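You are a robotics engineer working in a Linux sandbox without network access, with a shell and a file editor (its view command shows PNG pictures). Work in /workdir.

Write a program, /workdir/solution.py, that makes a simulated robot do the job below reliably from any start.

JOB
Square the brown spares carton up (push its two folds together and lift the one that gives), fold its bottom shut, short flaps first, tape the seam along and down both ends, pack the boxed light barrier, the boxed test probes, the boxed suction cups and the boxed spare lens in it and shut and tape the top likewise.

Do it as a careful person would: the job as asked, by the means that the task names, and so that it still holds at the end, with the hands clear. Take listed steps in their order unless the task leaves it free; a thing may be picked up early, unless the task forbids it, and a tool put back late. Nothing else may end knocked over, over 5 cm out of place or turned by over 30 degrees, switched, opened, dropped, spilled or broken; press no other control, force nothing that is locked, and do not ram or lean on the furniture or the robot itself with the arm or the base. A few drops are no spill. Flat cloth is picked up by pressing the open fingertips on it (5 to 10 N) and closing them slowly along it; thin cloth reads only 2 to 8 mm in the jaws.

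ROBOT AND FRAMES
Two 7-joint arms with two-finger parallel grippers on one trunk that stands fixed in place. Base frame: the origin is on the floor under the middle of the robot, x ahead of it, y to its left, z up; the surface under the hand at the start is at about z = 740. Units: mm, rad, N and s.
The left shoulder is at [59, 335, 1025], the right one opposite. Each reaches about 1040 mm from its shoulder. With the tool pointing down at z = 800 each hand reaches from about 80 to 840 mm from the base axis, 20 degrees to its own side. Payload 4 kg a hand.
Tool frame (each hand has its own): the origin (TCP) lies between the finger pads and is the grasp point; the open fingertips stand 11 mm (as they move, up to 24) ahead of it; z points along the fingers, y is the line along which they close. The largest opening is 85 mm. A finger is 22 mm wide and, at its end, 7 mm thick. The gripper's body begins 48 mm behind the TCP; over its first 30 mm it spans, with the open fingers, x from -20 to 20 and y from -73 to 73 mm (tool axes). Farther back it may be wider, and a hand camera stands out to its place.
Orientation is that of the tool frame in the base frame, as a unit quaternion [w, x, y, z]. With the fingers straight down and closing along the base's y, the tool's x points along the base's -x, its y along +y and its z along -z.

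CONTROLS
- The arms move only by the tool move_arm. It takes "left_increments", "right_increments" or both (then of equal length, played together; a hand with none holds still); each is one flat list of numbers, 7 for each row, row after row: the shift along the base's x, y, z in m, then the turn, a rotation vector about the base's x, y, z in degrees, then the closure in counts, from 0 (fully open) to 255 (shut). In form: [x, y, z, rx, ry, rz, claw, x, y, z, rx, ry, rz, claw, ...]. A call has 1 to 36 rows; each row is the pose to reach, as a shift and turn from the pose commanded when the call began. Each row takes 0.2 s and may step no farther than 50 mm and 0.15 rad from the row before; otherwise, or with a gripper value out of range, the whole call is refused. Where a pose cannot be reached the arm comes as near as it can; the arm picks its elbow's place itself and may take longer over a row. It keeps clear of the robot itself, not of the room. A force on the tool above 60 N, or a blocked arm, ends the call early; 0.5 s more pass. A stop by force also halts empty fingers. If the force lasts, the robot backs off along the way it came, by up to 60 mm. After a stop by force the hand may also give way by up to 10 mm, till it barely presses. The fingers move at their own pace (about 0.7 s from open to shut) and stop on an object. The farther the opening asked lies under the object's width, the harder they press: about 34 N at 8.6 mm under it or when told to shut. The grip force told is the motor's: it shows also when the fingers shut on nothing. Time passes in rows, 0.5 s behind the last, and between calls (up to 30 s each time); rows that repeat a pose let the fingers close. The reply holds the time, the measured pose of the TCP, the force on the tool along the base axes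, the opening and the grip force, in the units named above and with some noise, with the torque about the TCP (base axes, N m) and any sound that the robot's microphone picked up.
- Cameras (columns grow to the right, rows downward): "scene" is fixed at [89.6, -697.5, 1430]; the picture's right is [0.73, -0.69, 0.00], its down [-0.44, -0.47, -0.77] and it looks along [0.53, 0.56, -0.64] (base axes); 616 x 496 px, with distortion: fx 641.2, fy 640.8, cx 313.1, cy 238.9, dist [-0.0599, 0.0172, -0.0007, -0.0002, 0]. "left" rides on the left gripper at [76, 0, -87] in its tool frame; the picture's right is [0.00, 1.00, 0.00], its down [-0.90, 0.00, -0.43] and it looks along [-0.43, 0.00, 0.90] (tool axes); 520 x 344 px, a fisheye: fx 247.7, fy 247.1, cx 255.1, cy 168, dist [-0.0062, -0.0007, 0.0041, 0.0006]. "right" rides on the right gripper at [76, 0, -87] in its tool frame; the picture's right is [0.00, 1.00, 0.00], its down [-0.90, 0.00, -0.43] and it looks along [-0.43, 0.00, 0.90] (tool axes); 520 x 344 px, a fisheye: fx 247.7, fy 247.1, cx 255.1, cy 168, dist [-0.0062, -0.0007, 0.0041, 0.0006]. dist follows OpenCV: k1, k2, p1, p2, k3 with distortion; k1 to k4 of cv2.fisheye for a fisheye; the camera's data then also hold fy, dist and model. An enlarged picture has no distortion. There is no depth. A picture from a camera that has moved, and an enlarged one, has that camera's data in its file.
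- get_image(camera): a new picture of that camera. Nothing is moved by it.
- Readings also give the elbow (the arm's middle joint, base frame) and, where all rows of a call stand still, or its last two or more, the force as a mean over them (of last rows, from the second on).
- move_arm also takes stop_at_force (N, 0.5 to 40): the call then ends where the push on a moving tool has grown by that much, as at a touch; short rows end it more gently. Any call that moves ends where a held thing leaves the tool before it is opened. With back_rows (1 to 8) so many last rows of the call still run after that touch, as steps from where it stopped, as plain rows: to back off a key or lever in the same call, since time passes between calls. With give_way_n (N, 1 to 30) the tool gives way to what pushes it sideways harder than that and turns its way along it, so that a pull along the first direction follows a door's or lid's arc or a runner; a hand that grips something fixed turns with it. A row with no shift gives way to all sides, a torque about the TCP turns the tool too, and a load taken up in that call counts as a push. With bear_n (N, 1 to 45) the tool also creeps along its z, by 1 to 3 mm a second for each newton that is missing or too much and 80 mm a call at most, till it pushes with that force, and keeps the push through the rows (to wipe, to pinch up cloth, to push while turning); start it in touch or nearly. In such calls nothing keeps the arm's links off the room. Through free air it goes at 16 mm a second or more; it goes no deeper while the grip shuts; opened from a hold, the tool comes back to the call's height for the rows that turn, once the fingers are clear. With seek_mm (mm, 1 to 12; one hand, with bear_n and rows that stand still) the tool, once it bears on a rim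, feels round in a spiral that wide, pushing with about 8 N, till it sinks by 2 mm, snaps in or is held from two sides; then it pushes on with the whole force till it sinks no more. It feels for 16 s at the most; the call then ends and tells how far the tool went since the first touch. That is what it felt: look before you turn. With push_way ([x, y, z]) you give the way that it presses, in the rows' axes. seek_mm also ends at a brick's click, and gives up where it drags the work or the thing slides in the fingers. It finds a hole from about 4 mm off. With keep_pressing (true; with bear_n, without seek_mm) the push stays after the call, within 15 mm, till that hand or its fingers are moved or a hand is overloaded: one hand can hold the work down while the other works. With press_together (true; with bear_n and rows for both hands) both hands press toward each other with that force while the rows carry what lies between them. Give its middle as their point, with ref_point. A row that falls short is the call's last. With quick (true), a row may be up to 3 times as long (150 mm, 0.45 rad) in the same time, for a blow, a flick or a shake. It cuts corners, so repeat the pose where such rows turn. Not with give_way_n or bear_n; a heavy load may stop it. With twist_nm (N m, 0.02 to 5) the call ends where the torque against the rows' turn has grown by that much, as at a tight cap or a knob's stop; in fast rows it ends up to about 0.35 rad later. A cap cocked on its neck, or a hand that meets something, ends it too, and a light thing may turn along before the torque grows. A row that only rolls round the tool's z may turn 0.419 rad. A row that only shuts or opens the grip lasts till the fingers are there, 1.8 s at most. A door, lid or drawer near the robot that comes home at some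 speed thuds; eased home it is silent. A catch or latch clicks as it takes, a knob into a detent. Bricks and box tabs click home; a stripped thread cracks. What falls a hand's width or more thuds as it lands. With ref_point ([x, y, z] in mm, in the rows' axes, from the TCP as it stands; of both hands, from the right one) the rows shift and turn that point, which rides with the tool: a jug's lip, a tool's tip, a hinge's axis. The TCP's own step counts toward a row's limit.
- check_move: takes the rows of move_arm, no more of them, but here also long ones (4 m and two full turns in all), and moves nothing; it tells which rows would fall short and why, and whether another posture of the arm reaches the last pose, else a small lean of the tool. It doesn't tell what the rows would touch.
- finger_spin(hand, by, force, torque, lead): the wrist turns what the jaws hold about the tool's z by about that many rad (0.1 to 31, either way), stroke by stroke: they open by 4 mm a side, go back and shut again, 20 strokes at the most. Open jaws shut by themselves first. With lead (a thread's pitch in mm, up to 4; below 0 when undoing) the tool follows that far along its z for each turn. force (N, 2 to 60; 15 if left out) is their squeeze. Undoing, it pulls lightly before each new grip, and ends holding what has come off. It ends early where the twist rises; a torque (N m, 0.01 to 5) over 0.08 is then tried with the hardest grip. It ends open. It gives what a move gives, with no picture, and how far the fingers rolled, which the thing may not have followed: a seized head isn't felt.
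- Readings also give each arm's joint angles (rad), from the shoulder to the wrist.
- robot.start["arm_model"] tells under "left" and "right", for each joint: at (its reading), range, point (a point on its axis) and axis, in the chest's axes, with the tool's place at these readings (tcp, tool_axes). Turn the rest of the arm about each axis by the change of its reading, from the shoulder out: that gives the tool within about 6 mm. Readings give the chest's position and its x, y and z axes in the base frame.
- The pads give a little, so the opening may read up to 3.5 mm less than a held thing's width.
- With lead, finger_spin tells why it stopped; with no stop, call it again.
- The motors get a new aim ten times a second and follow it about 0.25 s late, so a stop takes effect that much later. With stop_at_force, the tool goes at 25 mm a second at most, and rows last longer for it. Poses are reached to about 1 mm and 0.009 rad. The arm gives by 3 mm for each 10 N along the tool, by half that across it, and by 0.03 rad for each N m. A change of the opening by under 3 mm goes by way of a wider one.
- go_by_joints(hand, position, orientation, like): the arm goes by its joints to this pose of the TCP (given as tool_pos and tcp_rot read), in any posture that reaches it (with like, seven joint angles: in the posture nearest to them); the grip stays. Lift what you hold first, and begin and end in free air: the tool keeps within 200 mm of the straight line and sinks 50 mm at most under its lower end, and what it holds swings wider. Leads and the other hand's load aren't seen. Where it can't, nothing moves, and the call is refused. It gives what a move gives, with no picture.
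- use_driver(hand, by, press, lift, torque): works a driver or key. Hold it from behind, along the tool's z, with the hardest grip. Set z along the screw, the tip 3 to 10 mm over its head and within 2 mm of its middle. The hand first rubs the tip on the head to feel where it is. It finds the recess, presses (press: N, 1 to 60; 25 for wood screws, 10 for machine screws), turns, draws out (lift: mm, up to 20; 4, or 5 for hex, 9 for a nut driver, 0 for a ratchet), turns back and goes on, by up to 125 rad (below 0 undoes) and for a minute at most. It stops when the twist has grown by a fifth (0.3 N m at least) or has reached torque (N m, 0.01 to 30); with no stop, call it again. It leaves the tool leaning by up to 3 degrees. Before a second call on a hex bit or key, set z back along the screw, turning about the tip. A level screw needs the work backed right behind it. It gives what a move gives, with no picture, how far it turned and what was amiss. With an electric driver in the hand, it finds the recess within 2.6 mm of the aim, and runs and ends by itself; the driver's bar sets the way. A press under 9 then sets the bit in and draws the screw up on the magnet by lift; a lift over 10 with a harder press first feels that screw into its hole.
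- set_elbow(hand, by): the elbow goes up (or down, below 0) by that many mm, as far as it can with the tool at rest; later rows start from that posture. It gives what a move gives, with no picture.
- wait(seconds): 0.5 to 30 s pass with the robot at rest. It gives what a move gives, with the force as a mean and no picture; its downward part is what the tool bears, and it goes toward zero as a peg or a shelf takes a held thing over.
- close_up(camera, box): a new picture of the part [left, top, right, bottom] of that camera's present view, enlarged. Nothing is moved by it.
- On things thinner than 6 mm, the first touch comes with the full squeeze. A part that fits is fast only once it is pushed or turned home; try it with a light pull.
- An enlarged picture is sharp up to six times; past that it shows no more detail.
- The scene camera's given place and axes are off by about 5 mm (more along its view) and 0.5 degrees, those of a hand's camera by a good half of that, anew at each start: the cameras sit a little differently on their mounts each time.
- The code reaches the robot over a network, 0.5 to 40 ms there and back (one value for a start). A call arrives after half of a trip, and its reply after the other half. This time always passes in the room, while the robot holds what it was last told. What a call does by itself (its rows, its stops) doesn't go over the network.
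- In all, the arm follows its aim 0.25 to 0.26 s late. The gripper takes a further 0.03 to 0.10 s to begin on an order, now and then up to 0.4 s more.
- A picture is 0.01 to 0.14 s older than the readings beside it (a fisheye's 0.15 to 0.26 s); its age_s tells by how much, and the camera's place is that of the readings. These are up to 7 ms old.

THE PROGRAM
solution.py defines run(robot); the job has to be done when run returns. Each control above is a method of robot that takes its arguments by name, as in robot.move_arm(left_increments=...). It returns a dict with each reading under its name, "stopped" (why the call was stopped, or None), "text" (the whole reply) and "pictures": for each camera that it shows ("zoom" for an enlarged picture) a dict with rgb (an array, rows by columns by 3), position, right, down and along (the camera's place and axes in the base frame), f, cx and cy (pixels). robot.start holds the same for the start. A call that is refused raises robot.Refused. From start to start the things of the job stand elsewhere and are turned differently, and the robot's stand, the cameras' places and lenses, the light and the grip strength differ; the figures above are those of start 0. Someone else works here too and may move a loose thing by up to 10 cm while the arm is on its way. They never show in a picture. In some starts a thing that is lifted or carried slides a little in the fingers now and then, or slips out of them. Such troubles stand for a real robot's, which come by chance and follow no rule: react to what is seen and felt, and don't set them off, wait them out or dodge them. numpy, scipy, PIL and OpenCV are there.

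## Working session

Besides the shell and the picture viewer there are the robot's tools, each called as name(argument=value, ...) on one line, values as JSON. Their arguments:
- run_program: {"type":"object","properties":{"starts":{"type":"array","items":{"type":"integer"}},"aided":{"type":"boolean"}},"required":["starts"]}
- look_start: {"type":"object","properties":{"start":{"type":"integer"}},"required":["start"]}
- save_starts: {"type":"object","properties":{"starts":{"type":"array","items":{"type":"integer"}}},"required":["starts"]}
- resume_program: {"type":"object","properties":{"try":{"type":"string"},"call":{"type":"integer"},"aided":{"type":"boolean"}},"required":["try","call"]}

Start 0 reads:
clock: 0.0
left_tool_pos: [518.7, 161.2, 983.9]
left_tcp_rot: [0.0, 0.0, 1.0, 0.0]
left_wrist_force: [0.0, 0.0, 0.1]
left_moment: [-0.01, 0.0, 0.0]
left_grip_width: 85.4
left_gripper_force: 0.0
left_joint angles: [-0.141, 0.623, -0.86, 1.415, 0.475, 1.318, 2.398]
left_elbow: [298.0, 374.4, 1370.2]
right_tool_pos: [488.9, -237.5, 1039.4]
right_tcp_rot: [0.001, 0.0, 1.0, 0.0]
right_wrist_force: [-0.6, -0.4, 1.5]
right_moment: [0.0, -0.04, 0.0]
right_grip_width: 85.0
right_gripper_force: 0.1
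right_joint angles: [-0.469, 0.545, -1.126, 1.466, 0.492, 1.436, 2.478]
right_elbow: [245.9, -434.3, 1388.4]
chest position: [-0.3, -0.2, 1024.9]
chest axes: [[1.0, 0.0004, 0.0], [-0.0004, 1.0, 0.0], [0.0, 0.0, 1.0]]
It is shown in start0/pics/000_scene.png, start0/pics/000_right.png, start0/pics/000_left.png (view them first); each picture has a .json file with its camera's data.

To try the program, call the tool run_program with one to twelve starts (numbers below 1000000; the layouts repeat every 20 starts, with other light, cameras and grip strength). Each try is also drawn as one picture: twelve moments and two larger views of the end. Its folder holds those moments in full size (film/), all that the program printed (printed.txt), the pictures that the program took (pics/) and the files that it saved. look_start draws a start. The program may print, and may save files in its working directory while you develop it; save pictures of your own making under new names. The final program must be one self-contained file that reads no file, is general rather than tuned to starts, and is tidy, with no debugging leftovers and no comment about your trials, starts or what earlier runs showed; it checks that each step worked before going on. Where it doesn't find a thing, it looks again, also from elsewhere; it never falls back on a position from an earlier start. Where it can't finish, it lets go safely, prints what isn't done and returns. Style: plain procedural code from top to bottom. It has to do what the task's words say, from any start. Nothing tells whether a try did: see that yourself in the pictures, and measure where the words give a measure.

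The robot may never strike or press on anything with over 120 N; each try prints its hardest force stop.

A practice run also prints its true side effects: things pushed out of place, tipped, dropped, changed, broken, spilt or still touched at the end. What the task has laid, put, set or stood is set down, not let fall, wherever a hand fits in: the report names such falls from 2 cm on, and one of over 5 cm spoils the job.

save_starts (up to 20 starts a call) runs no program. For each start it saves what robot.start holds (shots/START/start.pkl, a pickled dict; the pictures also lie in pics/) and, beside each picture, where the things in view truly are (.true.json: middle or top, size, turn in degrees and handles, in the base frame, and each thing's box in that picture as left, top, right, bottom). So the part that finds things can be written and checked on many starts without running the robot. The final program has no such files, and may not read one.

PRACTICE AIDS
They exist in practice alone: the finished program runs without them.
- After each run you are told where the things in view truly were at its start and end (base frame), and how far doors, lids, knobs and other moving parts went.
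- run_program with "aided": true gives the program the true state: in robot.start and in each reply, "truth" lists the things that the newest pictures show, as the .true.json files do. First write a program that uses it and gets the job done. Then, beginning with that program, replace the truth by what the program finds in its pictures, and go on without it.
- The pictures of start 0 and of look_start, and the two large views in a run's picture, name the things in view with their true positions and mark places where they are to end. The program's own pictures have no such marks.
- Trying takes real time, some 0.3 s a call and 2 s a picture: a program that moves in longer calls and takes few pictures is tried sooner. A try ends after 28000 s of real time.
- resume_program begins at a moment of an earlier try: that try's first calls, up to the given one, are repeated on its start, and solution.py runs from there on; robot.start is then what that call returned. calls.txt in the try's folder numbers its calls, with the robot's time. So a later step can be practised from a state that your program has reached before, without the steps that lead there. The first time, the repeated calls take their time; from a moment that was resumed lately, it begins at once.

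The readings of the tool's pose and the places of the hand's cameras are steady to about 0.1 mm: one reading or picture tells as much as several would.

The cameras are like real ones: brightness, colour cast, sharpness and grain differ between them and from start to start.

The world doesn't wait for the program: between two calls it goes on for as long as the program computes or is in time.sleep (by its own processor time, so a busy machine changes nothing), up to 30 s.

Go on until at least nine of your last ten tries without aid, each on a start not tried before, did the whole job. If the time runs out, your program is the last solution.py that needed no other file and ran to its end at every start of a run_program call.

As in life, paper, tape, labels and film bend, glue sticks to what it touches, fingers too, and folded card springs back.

```bash
cd /workdir; ls -laR . | head -50; cat start0/pics/*.json; nproc; free -g; python3 --version
```

```text
.:
total 16
drwxr-xr-x  4 agent agent 4096 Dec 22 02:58 .
drwxr-xr-x 22 root  root  4096 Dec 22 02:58 ..
drwxr-xr-x  2 agent agent 4096 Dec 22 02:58 pics
drwxr-xr-x  3 agent agent 4096 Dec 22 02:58 start0

./pics:
total 8
drwxr-xr-x 2 agent agent 4096 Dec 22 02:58 .
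drwxr-xr-x 4 agent agent 4096 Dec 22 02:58 ..

./start0:
total 12
drwxr-xr-x 3 agent agent 4096 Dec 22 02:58 .
drwxr-xr-x 4 agent agent 4096 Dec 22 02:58 ..
drwxr-xr-x 2 agent agent 4096 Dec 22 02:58 pics

./start0/pics:
total 960
drwxr-xr-x 2 agent agent   4096 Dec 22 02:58 .
drwxr-xr-x 3 agent agent   4096 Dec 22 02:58 ..
-rw-r--r-- 1 agent agent    270 Jan  1  1970 000_left.json
-rw-r--r-- 1 agent agent 259161 Jan  1  1970 000_left.png
-rw-r--r-- 1 agent agent    271 Jan  1  1970 000_right.json
-rw-r--r-- 1 agent agent 255460 Jan  1  1970 000_right.png
-rw-r--r-- 1 agent agent    275 Jan  1  1970 000_scene.json
-rw-r--r-- 1 agent agent 439628 Jan  1  1970 000_scene.png
{"position": [443.0, 162.7, 1069.7], "right": [-0.0016, 1.0, 0.0003], "down": [0.9024, 0.0013, 0.4309], "along": [0.4309, 0.0009, -0.9024], "f": 247.7, "cx": 255.1, "cy": 168.0, "fy": 247.1, "dist": [-0.0062, -0.0007, 0.0041, 0.0006], "model": "fisheye", "age_s": 0.236}{"position": [411.9, -237.9, 1125.6], "right": [-0.0015, 1.0, 0.0009], "down": [0.9017, 0.0009, 0.4324], "along": [0.4324, 0.0015, -0.9017], "f": 247.7, "cx": 255.1, "cy": 168.0, "fy": 247.1, "dist": [-0.0062, -0.0007, 0.0041, 0.0006], "model": "fisheye", "age_s": 0.179}{"position": [89.6, -697.5, 1430.0], "right": [0.7263, -0.6874, 0.0], "down": [-0.4422, -0.4672, -0.7656], "along": [0.5263, 0.5561, -0.6433], "f": 641.2, "cx": 313.1, "cy": 238.9, "fy": 640.8, "dist": [-0.0599, 0.0172, -0.0007, -0.0002, 0], "model": "radial", "age_s": 0.07}2
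               total        used        free      shared  buff/cache   available
Mem:               3           0           3           0           0           3
Swap:              0           0           0
Python 3.13.15
```

View /workdir/start0/pics/000_scene.png

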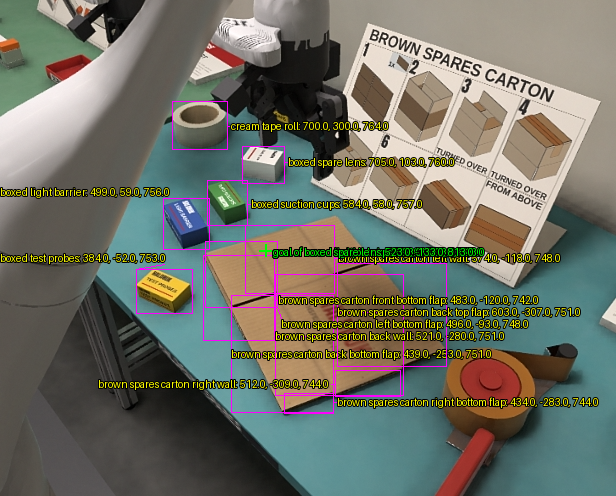

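View /workdir/start0/pics/000_left.png

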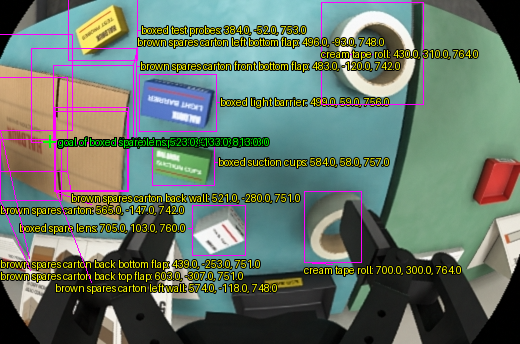

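View /workdir/start0/pics/000_right.png

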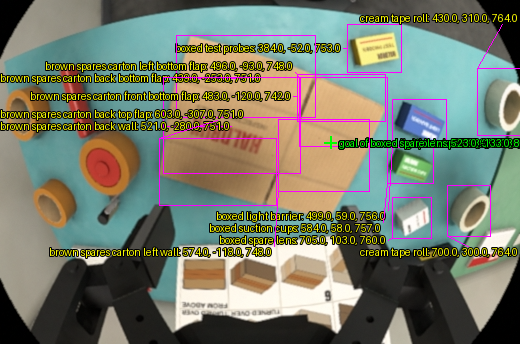

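save_starts(starts=[0,1,2,3,4,5,6,7,8,9,10,11,12,13,14,15,16,17,18,19])

```text
shots/0: start.pkl, pics/000_scene.true.json, pics/000_right.true.json, pics/000_left.true.json
shots/1: start.pkl, pics/000_scene.true.json, pics/000_right.true.json, pics/000_left.true.json
shots/2: start.pkl, pics/000_scene.true.json, pics/000_right.true.json, pics/000_left.true.json
shots/3: start.pkl, pics/000_scene.true.json, pics/000_right.true.json, pics/000_left.true.json
shots/4: start.pkl, pics/000_scene.true.json, pics/000_right.true.json, pics/000_left.true.json
shots/5: start.pkl, pics/000_scene.true.json, pics/000_right.true.json, pics/000_left.true.json
shots/6: start.pkl, pics/000_scene.true.json, pics/000_right.true.json, pics/000_left.true.json
shots/7: start.pkl, pics/000_scene.true.json, pics/000_right.true.json, pics/000_left.true.json
shots/8: start.pkl, pics/000_scene.true.json, pics/000_right.true.json, pics/000_left.true.json
shots/9: start.pkl, pics/000_scene.true.json, pics/000_right.true.json, pics/000_left.true.json
shots/10: start.pkl, pics/000_scene.true.json, pics/000_right.true.json, pics/000_left.true.json
shots/11: start.pkl, pics/000_scene.true.json, pics/000_right.true.json, pics/000_left.true.json
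shots/12: start.pkl, pics/000_scene.true.json, pics/000_right.true.json, pics/000_left.true.json
shots/13: start.pkl, pics/000_scene.true.json, pics/000_right.true.json, pics/000_left.true.json
shots/14: start.pkl, pics/000_scene.true.json, pics/000_right.true.json, pics/000_left.true.json
shots/15: start.pkl, pics/000_scene.true.json, pics/000_right.true.json, pics/000_left.true.json
shots/16: start.pkl, pics/000_scene.true.json, pics/000_right.true.json, pics/000_left.true.json
shots/17: start.pkl, pics/000_scene.true.json, pics/000_right.true.json, pics/000_left.true.json
shots/18: start.pkl, pics/000_scene.true.json, pics/000_right.true.json, pics/000_left.true.json
shots/19: start.pkl, pics/000_scene.true.json, pics/000_right.true.json, pics/000_left.true.json
```

look_start(start=1)

```text
clock: 0.0
left_tool_pos: [451.3, 89.2, 1066.1]
left_tcp_rot: [0.0, 0.0, 1.0, 0.0]
left_wrist_force: [-0.2, -0.2, -0.3]
left_moment: [-0.01, 0.01, -0.01]
left_grip_width: 85.2
left_gripper_force: 0.0
left_joint angles: [0.302, 0.387, -0.379, 1.339, 0.141, 1.442, 2.466]
left_elbow: [210.2, 286.5, 1416.2]
right_tool_pos: [508.3, -448.4, 1056.7]
right_tcp_rot: [0.001, -0.001, 1.0, 0.0]
right_wrist_force: [0.9, -0.4, -0.2]
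right_moment: [0.0, -0.01, -0.04]
right_grip_width: 85.2
right_gripper_force: 0.1
right_joint angles: [0.386, 0.508, 1.079, 1.386, -0.445, 1.503, -2.473]
right_elbow: [256.5, -259.4, 1392.4]
chest position: [-0.1, 0.3, 1024.9]
chest axes: [[1.0, 0.0004, 0.0], [-0.0004, 1.0, 0.0], [0.0, 0.0, 1.0]]
pictures: runs/002_start1/pics/000_scene.png, runs/002_start1/pics/000_right.png, runs/002_start1/pics/000_left.png
```

```bash
cd /workdir; ls shots/0 shots/0/pics; python3 -c "
import json
for c in ['scene','left','right']:
    d=json.load(open(f'shots/0/pics/000_{c}.true.json'))
    print(c, type(d))
    for t in (d if isinstance(d,list) else d.items()): print(t)
import pickle
s=pickle.load(open('shots/0/start.pkl','rb'))
for k,v in s.items():
    if k!='pictures': print(k, v)
print({k:list(v.keys()) for k,v in s['pictures'].items()})
"
```

```text
shots/0:
pics
start.pkl

shots/0/pics:
000_left.json
000_left.png
000_left.true.json
000_right.json
000_right.png
000_right.true.json
000_scene.json
000_scene.png
000_scene.true.json
scene <class 'dict'>
('time_s', 0.0)
('things', [{'name': 'brown spares carton', 'centre': [565.0, -147.0, 742.0], 'size': [200.0, 101.0, 4.0], 'yaw': -108.0, 'tilt': 0, 'foot_top_z': [740.0, 743.0]}, {'name': 'boxed light barrier', 'centre': [499.0, 59.0, 756.0], 'size': [90.0, 46.0, 32.0], 'yaw': -104.0, 'tilt': 0, 'foot_top_z': [740.0, 772.0], 'box': [163, 198, 209, 249]}, {'name': 'brown spares carton inside', 'top': [523.0, -133.0, 813.0], 'size': [188.0, 128.0], 'yaw': -108.0}, {'name': 'boxed test probes', 'centre': [384.0, -52.0, 753.0], 'size': [70.0, 42.0, 26.0], 'yaw': -72.0, 'tilt': 0, 'foot_top_z': [740.0, 766.0], 'box': [136, 269, 192, 313]}, {'name': 'boxed suction cups', 'centre': [584.0, 58.0, 757.0], 'size': [80.0, 40.0, 34.0], 'yaw':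 76.0, 'tilt': 0, 'foot_top_z': [740.0, 774.0], 'box': [207, 180, 247, 225]}, {'name': 'boxed spare lens', 'centre': [705.0, 103.0, 760.0], 'size': [48.0, 66.0, 40.0], 'yaw': -151.0, 'tilt': 0, 'foot_top_z': [740.0, 780.0], 'box': [242, 146, 284, 183]}, {'name': 'cream tape roll', 'centre': [430.0, 310.0, 764.0], 'size': [108.0, 108.0, 48.0], 'yaw': -90.0, 'tilt': 0, 'foot_top_z': [740.0, 788.0]}, {'name': 'brown spares carton back bottom flap', 'centre': [439.0, -253.0, 751.0], 'handles': [[403.0, -275.0, 751.0]], 'moves': 'turns', 'axis': [-0.31, -0.95, 0.0], 'pivot': [473.0, -264.0, 751.0], 'now': 0.0, 'shut_open': [90.0, 0.0], 'box': [231, 295, 333, 412]}, {'name': 'brown spares carton back wall', 'centre': [521.0, -280.0, 751.0], 'moves': 'turns', 'axis': [-0.95, 0.31, 0.0], 'pivot': [490.0, -375.0, 749.0], 'now': 178.0, 'shut_open': [90.0, 0.0], 'box': [275, 274, 403, 395]}, {'name': 'brown spares carton right bottom flap', 'centre': [434.0, -283.0, 744.0], 'handles': [[415.0, -253.0, 743.0]], 'moves': 'turns', 'axis': [0.31, 0.95, -0.03], 'pivot': [468.0, -294.0, 744.0], 'now': -0.0, 'shut_open': [90.0, 0.0], 'box': [284, 393, 333, 413]}, {'name': 'brown spares carton right wall', 'centre': [512.0, -309.0, 744.0], 'moves': 'turns', 'axis': [-0.95, 0.31, 0.0], 'pivot': [534.0, -242.0, 743.0], 'now': 2.0, 'shut_open': [90.0, 0.0], 'box': [335, 370, 400, 396]}, {'name': 'cream tape roll', 'centre': [700.0, 300.0, 764.0], 'size': [108.0, 108.0, 48.0], 'yaw': -90.0, 'tilt': 0, 'foot_top_z': [740.0, 788.0], 'box': [172, 101, 227, 149]}, {'name': 'brown spares carton back top flap', 'centre': [603.0, -307.0, 751.0], 'handles': [[629.0, -315.0, 751.0]], 'moves': 'turns', 'axis': [0.31, 0.95, 0.0], 'pivot': [570.0, -296.0, 751.0], 'now': 0.0, 'shut_open': [90.0, 0.0], 'box':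 [337, 263, 446, 366]}, {'name': 'brown spares carton front bottom flap', 'centre': [483.0, -120.0, 742.0], 'handles': [[467.0, -81.0, 742.0]], 'moves': 'turns', 'axis': [0.31, 0.95, 0.0], 'pivot': [517.0, -131.0, 742.0], 'now': 0.0, 'shut_open': [90.0, 0.0], 'box': [203, 255, 274, 340]}, {'name': 'brown spares carton left bottom flap', 'centre': [496.0, -93.0, 748.0], 'handles': [[463.0, -105.0, 749.0]], 'moves': 'turns', 'axis': [-0.31, -0.95, 0.03], 'pivot': [530.0, -104.0, 748.0], 'now': 0.0, 'shut_open': [90.0, 0.0], 'box': [205, 241, 277, 307]}, {'name': 'brown spares carton left wall', 'centre': [574.0, -118.0, 748.0], 'moves': 'turns', 'axis': [-0.95, 0.31, 0.0], 'pivot': [553.0, -185.0, 749.0], 'now': 2.0, 'shut_open': [90.0, 0.0], 'box': [245, 225, 334, 293]}])
left <class 'dict'>
('time_s', 0.0)
('things', [{'name': 'brown spares carton', 'centre': [565.0, -147.0, 742.0], 'size': [200.0, 101.0, 4.0], 'yaw': -108.0, 'tilt': 0, 'foot_top_z': [740.0, 743.0], 'box': [54, 107, 128, 191]}, {'name': 'boxed light barrier', 'centre': [499.0, 59.0, 756.0], 'size': [90.0, 46.0, 32.0], 'yaw': -104.0, 'tilt': 0, 'foot_top_z': [740.0, 772.0], 'box': [139, 74, 216, 131]}, {'name': 'brown spares carton inside', 'top': [523.0, -133.0, 813.0], 'size': [188.0, 128.0], 'yaw': -108.0}, {'name': 'boxed test probes', 'centre': [384.0, -52.0, 753.0], 'size': [70.0, 42.0, 26.0], 'yaw': -72.0, 'tilt': 0, 'foot_top_z': [740.0, 766.0], 'box': [68, -1, 137, 60]}, {'name': 'boxed suction cups', 'centre': [584.0, 58.0, 757.0], 'size': [80.0, 40.0, 34.0], 'yaw': 76.0, 'tilt': 0, 'foot_top_z': [740.0, 774.0], 'box': [152, 139, 214, 185]}, {'name': 'boxed spare lens', 'centre': [705.0, 103.0, 760.0], 'size': [48.0, 66.0, 40.0], 'yaw': -151.0, 'tilt': 0, 'foot_top_z': [740.0, 780.0], 'box': [192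, 205, 245, 255]}, {'name': 'cream tape roll', 'centre': [430.0, 310.0, 764.0], 'size': [108.0, 108.0, 48.0], 'yaw': -90.0, 'tilt': 0, 'foot_top_z': [740.0, 788.0], 'box': [321, 2, 423, 104]}, {'name': 'brown spares carton back bottom flap', 'centre': [439.0, -253.0, 751.0], 'handles': [[403.0, -275.0, 751.0]], 'moves': 'turns', 'axis': [-0.31, -0.95, 0.0], 'pivot': [473.0, -264.0, 751.0], 'now': 0.0, 'shut_open': [90.0, 0.0], 'box': [-14, 34, 72, 130]}, {'name': 'brown spares carton back wall', 'centre': [521.0, -280.0, 751.0], 'moves': 'turns', 'axis': [-0.95, 0.31, 0.0], 'pivot': [490.0, -375.0, 749.0], 'now': 178.0, 'shut_open': [90.0, 0.0], 'box': [-10, 77, 67, 171]}, {'name': 'brown spares carton right bottom flap', 'centre': [434.0, -283.0, 744.0], 'handles': [[415.0, -253.0, 743.0]], 'moves': 'turns', 'axis': [0.31, 0.95, -0.03], 'pivot': [468.0, -294.0, 744.0], 'now': -0.0, 'shut_open': [90.0, 0.0]}, {'name': 'brown spares carton right wall', 'centre': [512.0, -309.0, 744.0], 'moves': 'turns', 'axis': [-0.95, 0.31, 0.0], 'pivot': [534.0, -242.0, 743.0], 'now': 2.0, 'shut_open': [90.0, 0.0]}, {'name': 'cream tape roll', 'centre': [700.0, 300.0, 764.0], 'size': [108.0, 108.0, 48.0], 'yaw': -90.0, 'tilt': 0, 'foot_top_z': [740.0, 788.0], 'box': [304, 191, 361, 262]}, {'name': 'brown spares carton back top flap', 'centre': [603.0, -307.0, 751.0], 'handles': [[629.0, -315.0, 751.0]], 'moves': 'turns', 'axis': [0.31, 0.95, 0.0], 'pivot': [570.0, -296.0, 751.0], 'now': 0.0, 'shut_open': [90.0, 0.0], 'box': [0, 139, 61, 200]}, {'name': 'brown spares carton front bottom flap', 'centre': [483.0, -120.0, 742.0], 'handles': [[467.0, -81.0, 742.0]], 'moves': 'turns', 'axis': [0.31, 0.95, 0.0], 'pivot': [517.0, -131.0, 742.0], 'now': 0.0, 'shut_open': [90.0, 0.0], 'box': [31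, 48, 136, 142]}, {'name': 'brown spares carton left bottom flap', 'centre': [496.0, -93.0, 748.0], 'handles': [[463.0, -105.0, 749.0]], 'moves': 'turns', 'axis': [-0.31, -0.95, 0.03], 'pivot': [530.0, -104.0, 748.0], 'now': 0.0, 'shut_open': [90.0, 0.0], 'box': [53, 65, 133, 143]}, {'name': 'brown spares carton left wall', 'centre': [574.0, -118.0, 748.0], 'moves': 'turns', 'axis': [-0.95, 0.31, 0.0], 'pivot': [553.0, -185.0, 749.0], 'now': 2.0, 'shut_open': [90.0, 0.0], 'box': [55, 111, 127, 190]}])
right <class 'dict'>
('time_s', 0.0)
('things', [{'name': 'brown spares carton', 'centre': [565.0, -147.0, 742.0], 'size': [200.0, 101.0, 4.0], 'yaw': -108.0, 'tilt': 0, 'foot_top_z': [740.0, 743.0]}, {'name': 'boxed light barrier', 'centre': [499.0, 59.0, 756.0], 'size': [90.0, 46.0, 32.0], 'yaw': -104.0, 'tilt': 0, 'foot_top_z': [740.0, 772.0], 'box': [392, 99, 446, 145]}, {'name': 'brown spares carton inside', 'top': [523.0, -133.0, 813.0], 'size': [188.0, 128.0], 'yaw': -108.0}, {'name': 'boxed test probes', 'centre': [384.0, -52.0, 753.0], 'size': [70.0, 42.0, 26.0], 'yaw': -72.0, 'tilt': 0, 'foot_top_z': [740.0, 766.0], 'box': [347, 24, 401, 72]}, {'name': 'boxed suction cups', 'centre': [584.0, 58.0, 757.0], 'size': [80.0, 40.0, 34.0], 'yaw': 76.0, 'tilt': 0, 'foot_top_z': [740.0, 774.0], 'box': [387, 147, 433, 183]}, {'name': 'boxed spare lens', 'centre': [705.0, 103.0, 760.0], 'size': [48.0, 66.0, 40.0], 'yaw': -151.0, 'tilt': 0, 'foot_top_z': [740.0, 780.0], 'box': [392, 197, 431, 238]}, {'name': 'cream tape roll', 'centre': [430.0, 310.0, 764.0], 'size': [108.0, 108.0, 48.0], 'yaw': -90.0, 'tilt': 0, 'foot_top_z': [740.0, 788.0], 'box': [477, 68, 528, 135]}, {'name': 'brown spares carton back bottom flap', 'centre': [439.0, -253.0, 751.0], 'handles': [[403.0, -275.0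, 751.0]], 'moves': 'turns', 'axis': [-0.31, -0.95, 0.0], 'pivot': [473.0, -264.0, 751.0], 'now': 0.0, 'shut_open': [90.0, 0.0], 'box': [176, 35, 315, 117]}, {'name': 'brown spares carton back wall', 'centre': [521.0, -280.0, 751.0], 'moves': 'turns', 'axis': [-0.95, 0.31, 0.0], 'pivot': [490.0, -375.0, 749.0], 'now': 178.0, 'shut_open': [90.0, 0.0], 'box': [163, 77, 300, 173]}, {'name': 'brown spares carton right bottom flap', 'centre': [434.0, -283.0, 744.0], 'handles': [[415.0, -253.0, 743.0]], 'moves': 'turns', 'axis': [0.31, 0.95, -0.03], 'pivot': [468.0, -294.0, 744.0], 'now': -0.0, 'shut_open': [90.0, 0.0]}, {'name': 'brown spares carton right wall', 'centre': [512.0, -309.0, 744.0], 'moves': 'turns', 'axis': [-0.95, 0.31, 0.0], 'pivot': [534.0, -242.0, 743.0], 'now': 2.0, 'shut_open': [90.0, 0.0]}, {'name': 'cream tape roll', 'centre': [700.0, 300.0, 764.0], 'size': [108.0, 108.0, 48.0], 'yaw': -90.0, 'tilt': 0, 'foot_top_z': [740.0, 788.0], 'box': [447, 185, 490, 236]}, {'name': 'brown spares carton back top flap', 'centre': [603.0, -307.0, 751.0], 'handles': [[629.0, -315.0, 751.0]], 'moves': 'turns', 'axis': [0.31, 0.95, 0.0], 'pivot': [570.0, -296.0, 751.0], 'now': 0.0, 'shut_open': [90.0, 0.0], 'box': [159, 138, 276, 205]}, {'name': 'brown spares carton front bottom flap', 'centre': [483.0, -120.0, 742.0], 'handles': [[467.0, -81.0, 742.0]], 'moves': 'turns', 'axis': [0.31, 0.95, 0.0], 'pivot': [517.0, -131.0, 742.0], 'now': 0.0, 'shut_open': [90.0, 0.0], 'box': [297, 74, 385, 121]}, {'name': 'brown spares carton left bottom flap', 'centre': [496.0, -93.0, 748.0], 'handles': [[463.0, -105.0, 749.0]], 'moves': 'turns', 'axis': [-0.31, -0.95, 0.03], 'pivot': [530.0, -104.0, 748.0], 'now': 0.0, 'shut_open': [90.0, 0.0], 'box': [299, 77, 387, 146]}, {'name': 'brown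 spares carton left wall', 'centre': [574.0, -118.0, 748.0], 'moves': 'turns', 'axis': [-0.95, 0.31, 0.0], 'pivot': [553.0, -185.0, 749.0], 'now': 2.0, 'shut_open': [90.0, 0.0], 'box': [278, 119, 369, 191]}])
stopped None
text clock: 0.0
left_tool_pos: [518.7, 161.2, 983.9]
left_tcp_rot: [0.0, 0.0, 1.0, 0.0]
left_wrist_force: [0.0, 0.0, 0.1]
left_moment: [-0.01, 0.0, 0.0]
left_grip_width: 85.4
left_gripper_force: 0.0
left_joint angles: [-0.141, 0.623, -0.86, 1.415, 0.475, 1.318, 2.398]
left_elbow: [298.0, 374.4, 1370.2]
right_tool_pos: [488.9, -237.5, 1039.4]
right_tcp_rot: [0.001, 0.0, 1.0, 0.0]
right_wrist_force: [-0.6, -0.4, 1.5]
right_moment: [0.0, -0.04, 0.0]
right_grip_width: 85.0
right_gripper_force: 0.1
right_joint angles: [-0.469, 0.545, -1.126, 1.466, 0.492, 1.436, 2.478]
right_elbow: [245.9, -434.3, 1388.4]
chest position: [-0.3, -0.2, 1024.9]
chest axes: [[1.0, 0.0004, 0.0], [-0.0004, 1.0, 0.0], [0.0, 0.0, 1.0]]
clock 0.0
left_tool_pos [518.7, 161.2, 983.9]
left_tcp_rot [0.0, 0.0, 1.0, 0.0]
left_wrist_force [0.0, 0.0, 0.1]
left_moment [-0.01, 0.0, 0.0]
left_grip_width 85.4
left_gripper_force 0.0
left_joint angles [-0.141, 0.623, -0.86, 1.415, 0.475, 1.318, 2.398]
left_elbow [298.0, 374.4, 1370.2]
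right_tool_pos [488.9, -237.5, 1039.4]
right_tcp_rot [0.001, 0.0, 1.0, 0.0]
right_wrist_force [-0.6, -0.4, 1.5]
right_moment [0.0, -0.04, 0.0]
right_grip_width 85.0
right_gripper_force 0.1
right_joint angles [-0.469, 0.545, -1.126, 1.466, 0.492, 1.436, 2.478]
right_elbow [245.9, -434.3, 1388.4]
chest position [-0.3, -0.2, 1024.9]
chest axes [[1.0, 0.0004, 0.0], [-0.0004, 1.0, 0.0], [0.0, 0.0, 1.0]]
arm_model {'left': {'at': [-0.14207, 0.62343, -0.86045, 1.41494, 0.47473, 1.31807, 2.39896], 'range': [[-3.05433, 3.05433], [-2.19911, 2.19911], [-3.05433, 3.05433], [0.03491, 2.53073], [-3.05433, 3.05433], [-2.04204, 2.04204], [-3.05433, 3.05433]], 'point': [[60.0, 330.0, -128.4], [59.2, 335.3, 0.0], [179.9, 359.0, 170.8], [298.2, 371.7, 344.4], [443.6, 230.6, 295.1], [519.1, 161.2, 268.6], [519.0, 161.0, 101.2]], 'axis': [[0.0, 0.0, -1.0], [-0.1415, 0.9899, 0.0], [0.578, 0.0826, 0.8119], [0.517, 0.7326, -0.4427], [0.7134, -0.6546, -0.25], [0.6761, 0.7368, 0.0], [0.0, -0.0001, -1.0]], 'slides': [False, False, False, False, False, False, False], 'tcp': [519.0, 161.0, -40.9], 'tool_axes': [[-1.0, -0.0003, 0.0], [-0.0003, 1.0, -0.0001], [0.0, -0.0001, -1.0]]}, 'right': {'at': [-0.46914, 0.54524, -1.12504, 1.46608, 0.49253, 1.43623, 2.47802], 'range': [[-3.05433, 3.05433], [-2.19911, 2.19911], [-3.05433, 3.05433], [0.03491, 2.53073], [-3.05433, 3.05433], [-2.04204, 2.04204], [-3.05433, 3.05433]], 'point': [[60.0, -330.0, -128.4], [57.6, -334.8, 0.0], [152.0, -389.8, 179.9], [246.2, -434.5, 362.7], [405.8, -302.6, 338.0], [488.5, -237.9, 323.9], [488.6, -237.7, 156.5]], 'axis': [[0.0, 0.0, 1.0], [0.4521, 0.8919, 0.0], [-0.4626, 0.2345, -0.855], [-0.4932, 0.7334, 0.468], [-0.7811, -0.6101, 0.1329], [-0.6157, 0.788, -0.0008], [-0.0016, -0.0002, 1.0]], 'slides': [False, False, False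, False, False, False, False], 'tcp': [488.8, -237.7, 14.4], 'tool_axes': [[-1.0, 0.0004, -0.0016], [0.0004, 1.0, 0.0002], [0.0016, 0.0002, -1.0]]}}
{'scene': ['position', 'right', 'down', 'along', 'f', 'cx', 'cy', 'fy', 'dist', 'model', 'age_s', 'rgb'], 'right': ['position', 'right', 'down', 'along', 'f', 'cx', 'cy', 'fy', 'dist', 'model', 'age_s', 'rgb'], 'left': ['position', 'right', 'down', 'along', 'f', 'cx', 'cy', 'fy', 'dist', 'model', 'age_s', 'rgb']}
```

View /workdir/shots/0/pics/000_scene.png

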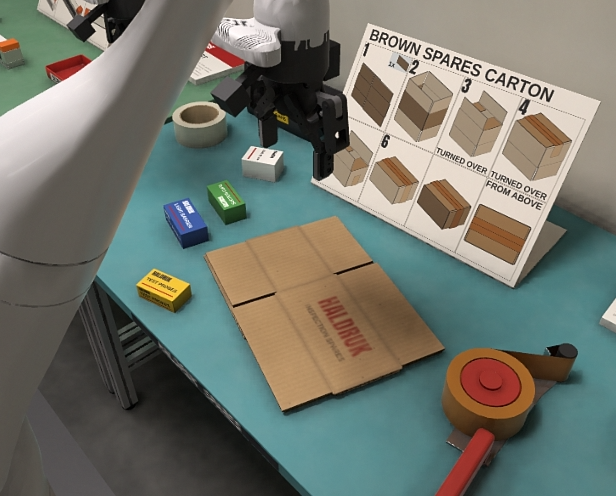

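```bash
cd /workdir; mkdir -p v; python3 -c "
from PIL import Image
for g in range(0,20,10):
    W=Image.new('RGB',(462*4,372*3))
    for i in range(10):
        im=Image.open(f'shots/{g+i}/pics/000_scene.png').resize((462,372),Image.LANCZOS)
        W.paste(im,((i%4)*462,(i//4)*372))
    W.save(f'v/m{g}.png')
import json
for s in range(20):
    seen={}
    for c in ['scene','left','right']:
        for t in json.load(open(f'shots/{s}/pics/000_{c}.true.json'))['things']:
            if 'size' in t and 'centre' in t: seen[(t['name'],tuple(t['centre']))]=t
    print(s, '; '.join(f\"{t['name'].replace('boxed ','').replace('brown spares ','')} {[int(x) for x in t['centre'][:2]]} {[int(x) for x in t['size']]} {int(t['yaw'])}\" for t in seen.values()))
"
```

```text
0 carton [565, -147] [200, 101, 4] -108; light barrier [499, 59] [90, 46, 32] -104; test probes [384, -52] [70, 42, 26] -72; suction cups [584, 58] [80, 40, 34] 76; spare lens [705, 103] [48, 66, 40] -151; cream tape roll [430, 310] [108, 108, 48] -90; cream tape roll [700, 300] [108, 108, 48] -90
1 carton [406, -206] [200, 101, 4] -74; light barrier [523, 175] [90, 46, 32] 17; test probes [375, -1] [70, 42, 26] 136; suction cups [492, 66] [80, 40, 34] 0; spare lens [488, -38] [48, 66, 40] -153; red tape gun [489, -566] [307, 125, 58] 10; cream tape roll [380, 260] [108, 108, 48] -90; cream tape roll [650, 250] [108, 108, 48] -90; leaflet [815, -334] [420, 193, 265] -87
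2 carton [528, -180] [200, 101, 4] -89; light barrier [484, -2] [90, 46, 32] 161; test probes [361, 150] [70, 42, 26] 37; suction cups [706, 23] [80, 40, 34] -24; spare lens [502, 187] [48, 66, 40] -48; red tape gun [489, -516] [307, 125, 58] 10; cream tape roll [380, 310] [108, 108, 48] -90
3 carton [333, -188] [200, 101, 4] -93; light barrier [231, 115] [90, 46, 32] 86; test probes [565, 77] [70, 42, 26] -170; suction cups [378, -33] [80, 40, 34] 0; spare lens [364, 122] [48, 66, 40] -65; red tape gun [389, -516] [307, 125, 58] 10; leaflet [714, -273] [420, 193, 265] -92; brown tape roll [530, -710] [108, 108, 48] -90
4 carton [453, -171] [200, 101, 4] -79; light barrier [315, 10] [90, 46, 32] -53; test probes [457, 158] [70, 42, 26] 103; suction cups [507, 37] [80, 40, 34] -11; spare lens [637, 83] [48, 66, 40] -53; leaflet [764, -337] [420, 193, 265] -87; cream tape roll [330, 260] [108, 108, 48] -90
5 carton [331, -165] [200, 101, 4] -80; light barrier [262, 131] [90, 46, 32] 5; test probes [517, -2] [70, 42, 26] 56; suction cups [409, 70] [80, 40, 34] -93; spare lens [448, 184] [48, 66, 40] 51; cream tape roll [550, 300] [108, 108, 48] -90; black antistatic tote [750, 220] [200, 140, 55] -85; red tape gun [389, -516] [307, 125, 58] 10; cream tape roll [280, 310] [108, 108, 48] -90
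6 carton [381, -187] [200, 101, 4] 0; light barrier [230, 56] [90, 46, 32] 88; test probes [436, 71] [70, 42, 26] -71; suction cups [357, 75] [80, 40, 34] 101; spare lens [561, 163] [48, 66, 40] 80; red tape gun [389, -516] [307, 125, 58] 10; leaflet [734, -165] [420, 193, 265] -85
7 carton [464, -217] [200, 101, 4] -93; light barrier [362, 82] [90, 46, 32] 137; test probes [607, 125] [70, 42, 26] -92; suction cups [587, 4] [80, 40, 34] -137; spare lens [487, -33] [48, 66, 40] -15; red tape gun [489, -566] [307, 125, 58] 10; cream tape roll [650, 250] [108, 108, 48] -90; cream tape roll [380, 260] [108, 108, 48] -90; leaflet [801, -277] [420, 193, 265] -92
8 carton [469, -130] [200, 101, 4] -92; light barrier [409, 35] [90, 46, 32] -21; test probes [627, 47] [70, 42, 26] 72; suction cups [296, 20] [80, 40, 34] -165; spare lens [431, 135] [48, 66, 40] 132; cream tape roll [600, 300] [108, 108, 48] -90; leaflet [746, -226] [420, 193, 265] -93
9 light barrier [602, 5] [90, 46, 32] -57; test probes [471, -65] [70, 42, 26] 56; suction cups [295, -51] [80, 40, 34] -84; spare lens [503, 29] [48, 66, 40] -64; cream tape roll [330, 210] [108, 108, 48] -90; cream tape roll [600, 200] [108, 108, 48] -90; red tape gun [439, -616] [307, 125, 58] 10
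10 carton [451, -160] [200, 101, 4] -80; light barrier [329, 42] [90, 46, 32] 95; test probes [417, 24] [70, 42, 26] -47; suction cups [576, 144] [80, 40, 34] -11; spare lens [389, 201] [48, 66, 40] -89; cream tape roll [330, 310] [108, 108, 48] -90; cream tape roll [600, 300] [108, 108, 48] -90; red tape gun [439, -516] [307, 125, 58] 10
11 carton [405, -185] [200, 101, 4] -85; light barrier [326, 70] [90, 46, 32] 147; test probes [382, 175] [70, 42, 26] 25; suction cups [590, -34] [80, 40, 34] -96; spare lens [450, 69] [48, 66, 40] 174
12 carton [452, -220] [200, 101, 4] -79; light barrier [402, -22] [90, 46, 32] -108; test probes [577, -28] [70, 42, 26] 3; suction cups [603, 177] [80, 40, 34] -88; spare lens [486, 55] [48, 66, 40] 10; cream tape roll [430, 260] [108, 108, 48] -90
13 carton [437, -36] [200, 101, 4] -99; light barrier [398, 217] [90, 46, 32] -121; test probes [505, 209] [70, 42, 26] 63; suction cups [536, 292] [80, 40, 34] -175; spare lens [603, 203] [48, 66, 40] -148; cream tape roll [380, 410] [108, 108, 48] -90; cream tape roll [650, 400] [108, 108, 48] -90
14 carton [397, -17] [200, 101, 4] -104; light barrier [277, 192] [90, 46, 32] -119; test probes [397, 262] [70, 42, 26] -151; suction cups [475, 162] [80, 40, 34] 31; spare lens [513, 257] [48, 66, 40] 149; cream tape roll [550, 400] [108, 108, 48] -90; leaflet [749, -64] [420, 193, 265] -93; cream tape roll [280, 410] [108, 108, 48] -90; black antistatic tote [750, 320] [200, 140, 55] -85
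15 carton [468, -203] [200, 101, 4] -106; light barrier [392, 140] [90, 46, 32] 48; test probes [472, -21] [70, 42, 26] 5; suction cups [524, 98] [80, 40, 34] 38; spare lens [267, -12] [48, 66, 40] 22; cream tape roll [550, 250] [108, 108, 48] -90; leaflet [746, -259] [420, 193, 265] -87; red tape gun [389, -566] [307, 125, 58] 10
16 carton [385, -78] [200, 101, 4] -103; light barrier [474, 95] [90, 46, 32] 77; test probes [440, 214] [70, 42, 26] -160; suction cups [612, 133] [80, 40, 34] -142; spare lens [319, 181] [48, 66, 40] -166; leaflet [703, -195] [420, 193, 265] -89; cream tape roll [330, 310] [108, 108, 48] -90; red tape gun [439, -516] [307, 125, 58] 10
17 carton [403, -125] [200, 101, 4] -143; light barrier [304, 77] [90, 46, 32] -78; test probes [512, 52] [70, 42, 26] -174; suction cups [228, -34] [80, 40, 34] -14; spare lens [518, 165] [48, 66, 40] 122; red tape gun [389, -516] [307, 125, 58] 10; cream tape roll [550, 300] [108, 108, 48] -90; leaflet [745, -113] [420, 193, 265] -90; black antistatic tote [750, 220] [200, 140, 55] -85
18 carton [420, -260] [200, 101, 4] -75; light barrier [496, -27] [90, 46, 32] 100; test probes [289, 50] [70, 42, 26] 23; suction cups [567, -78] [80, 40, 34] 95; spare lens [405, -93] [48, 66, 40] -130; red tape gun [439, -616] [307, 125, 58] 10; leaflet [764, -293] [420, 193, 265] -89
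19 carton [588, -124] [200, 101, 4] 148; light barrier [399, 197] [90, 46, 32] -107; test probes [391, 84] [70, 42, 26] -133; suction cups [490, 196] [80, 40, 34] 59; spare lens [583, 267] [48, 66, 40] 47
```

View /workdir/v/m0.png

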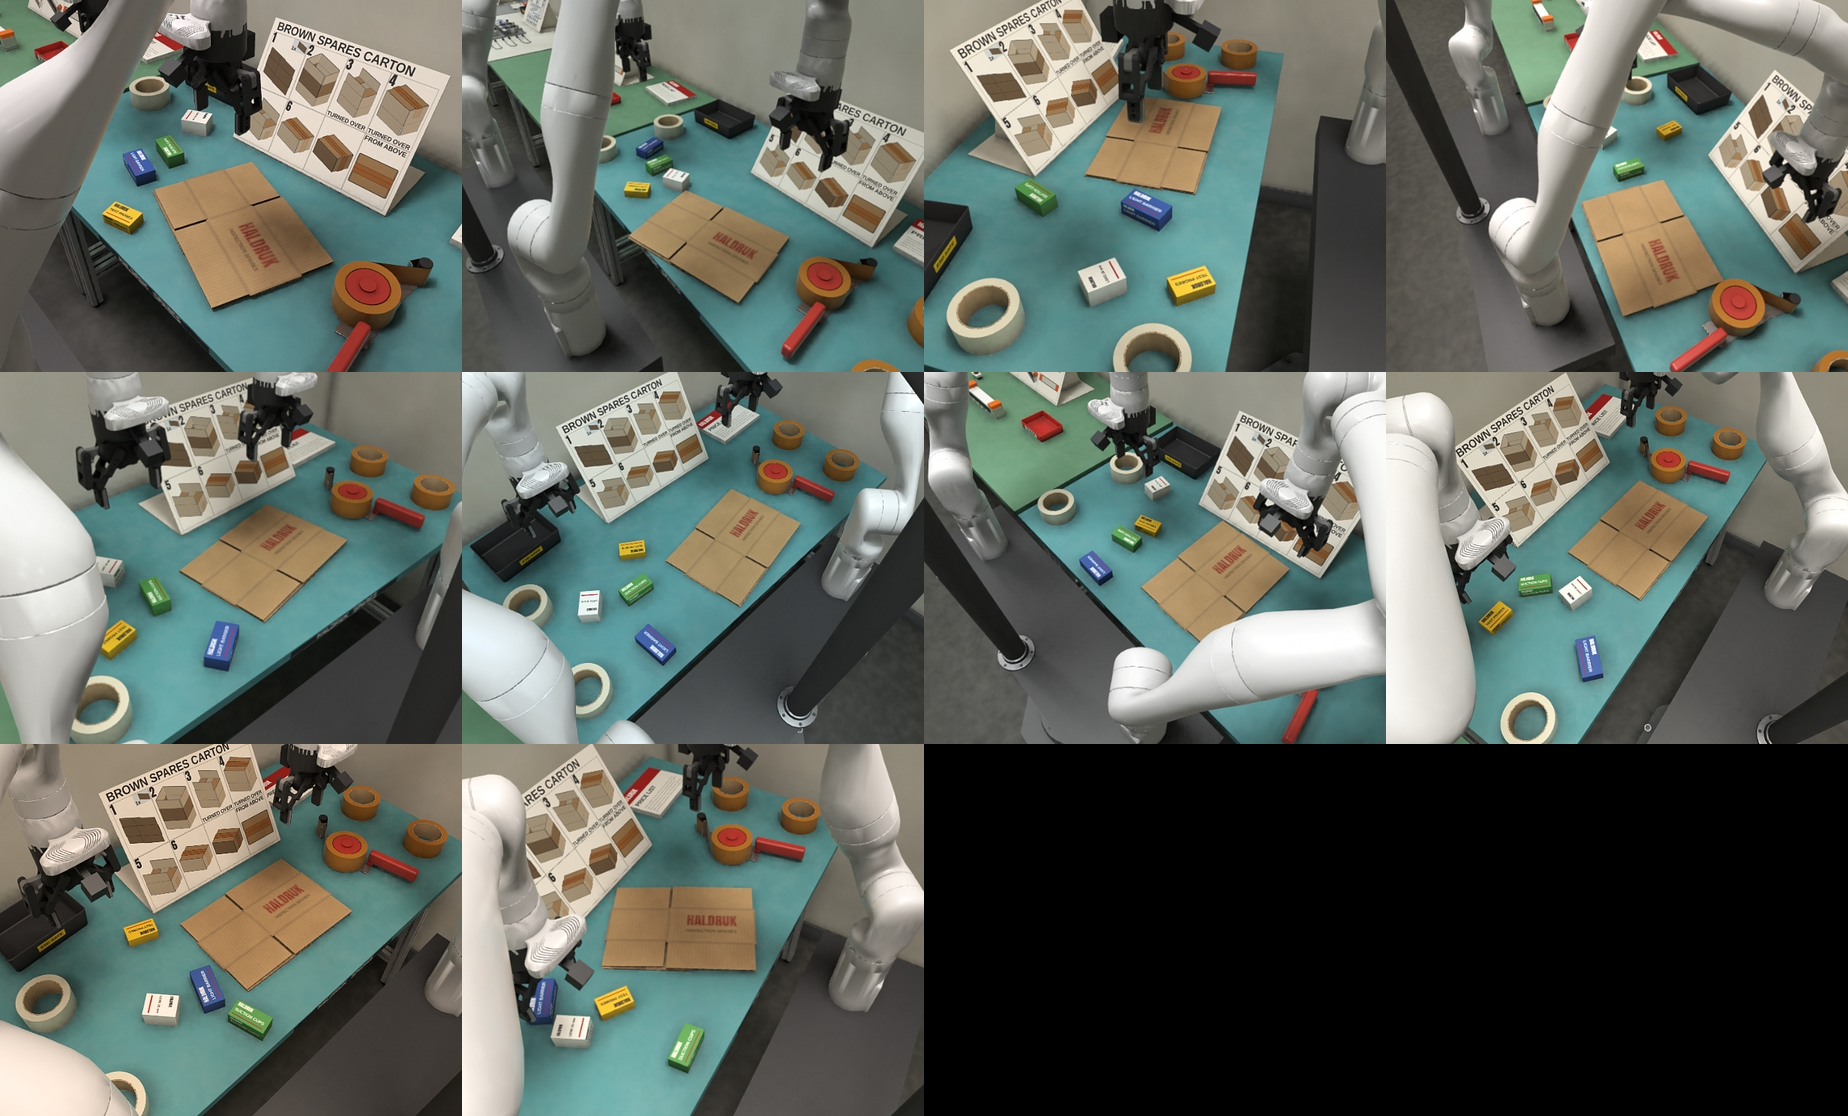

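View /workdir/v/m10.png

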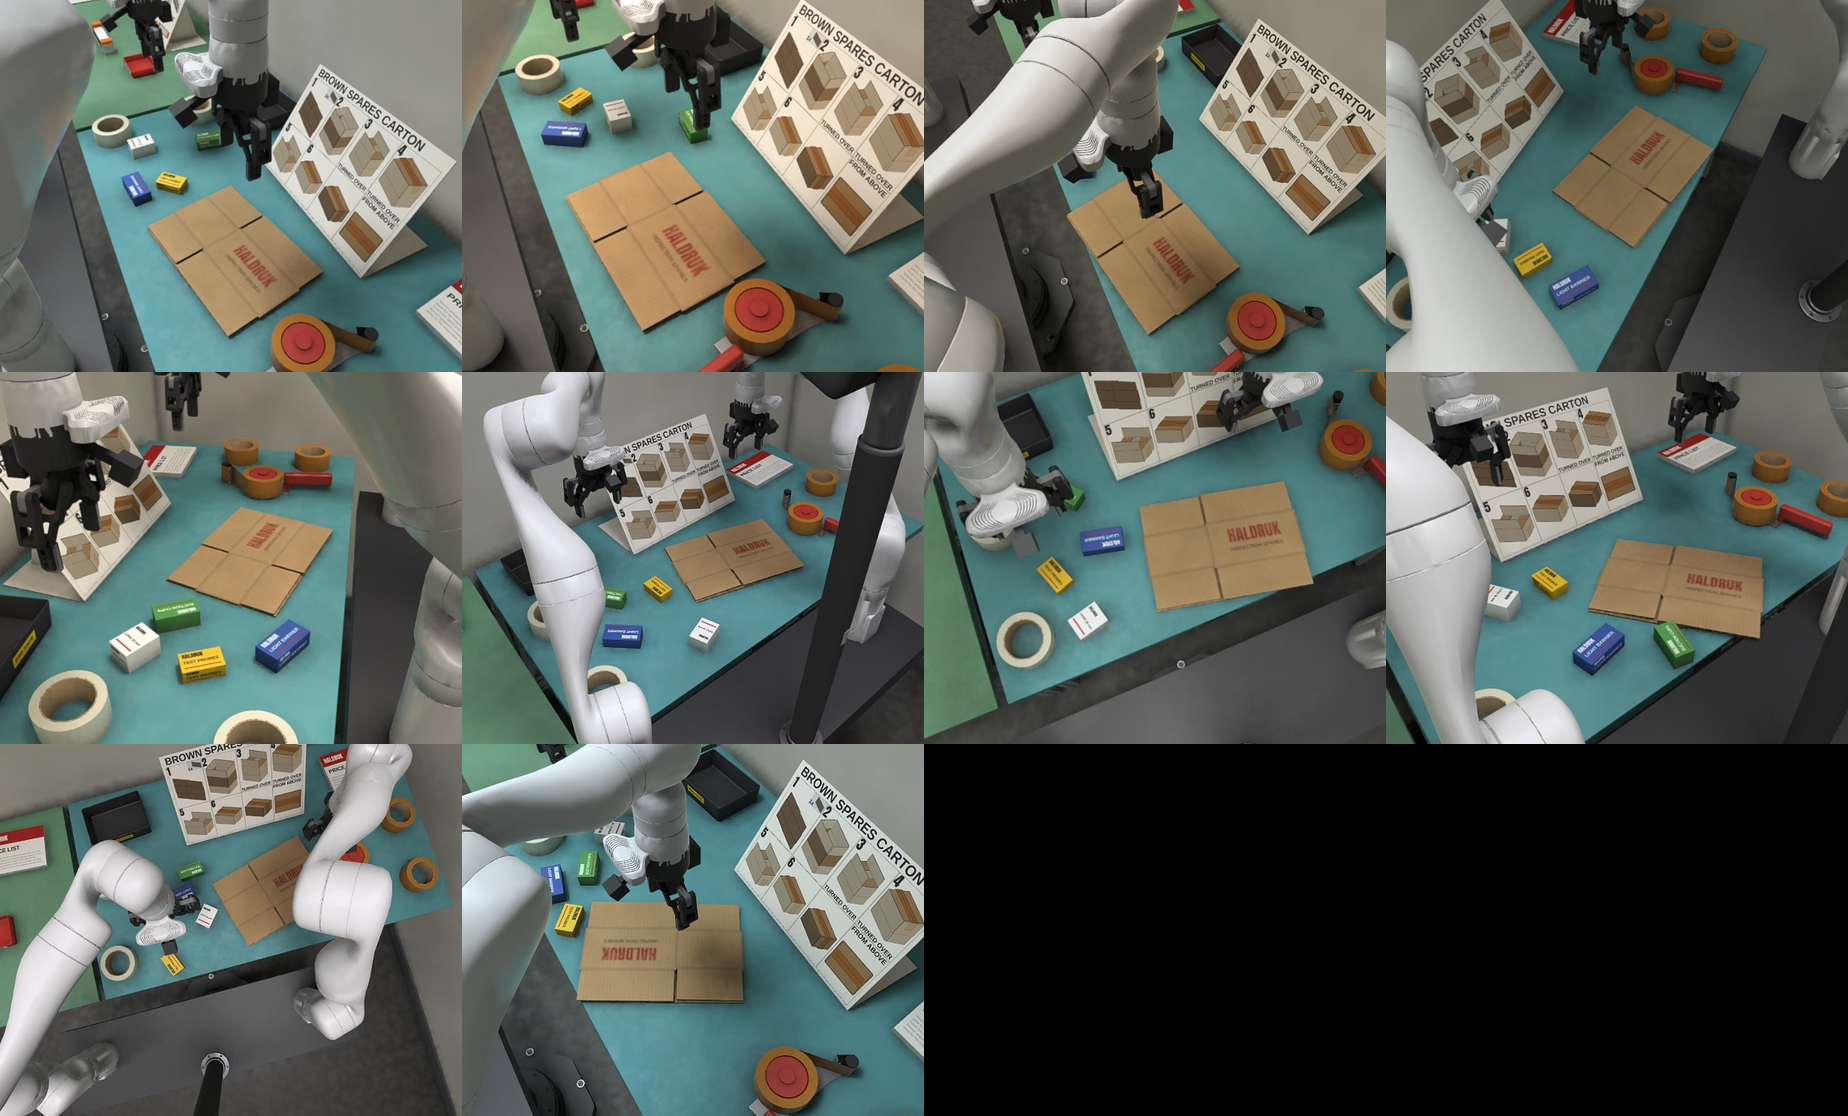

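```bash
cd /workdir; cat > solution.py <<'EOF'
import numpy as np, os, sys
def run(robot):
    print(os.getcwd(), os.listdir('.'), sys.version)
    print([m for m in dir(robot) if not m.startswith('__')])
    print(robot.start.get('truth'))
    r = robot.close_up(camera='scene', box=[310, 20, 610, 290])
    print(r['text'], r['pictures'].keys(), r['pictures']['zoom']['rgb'].shape)
    r = robot.close_up(camera='scene', box=[340, 30, 470, 140])
    r = robot.close_up(camera='scene', box=[460, 80, 590, 280])
    r = robot.close_up(camera='scene', box=[420, 330, 600, 496])
    r = robot.close_up(camera='scene', box=[190, 200, 460, 420])
    rows=[]
    for i in range(1,9):
        rows += [-0.01*i, -0.035*i, -0.012*i, 0,0,0, 0]
    r = robot.move_arm(right_increments=rows)
    print(r['text'], r['pictures'].keys())
    r = robot.get_image(camera='right')
    print(r['text'], r.keys())
    r = robot.close_up(camera='right', box=[130, 40, 390, 260])
    print(r.get('truth'))
    r = robot.close_up(camera='scene', box=[310, 20, 610, 290])
EOF
```

```text
(no output)
```

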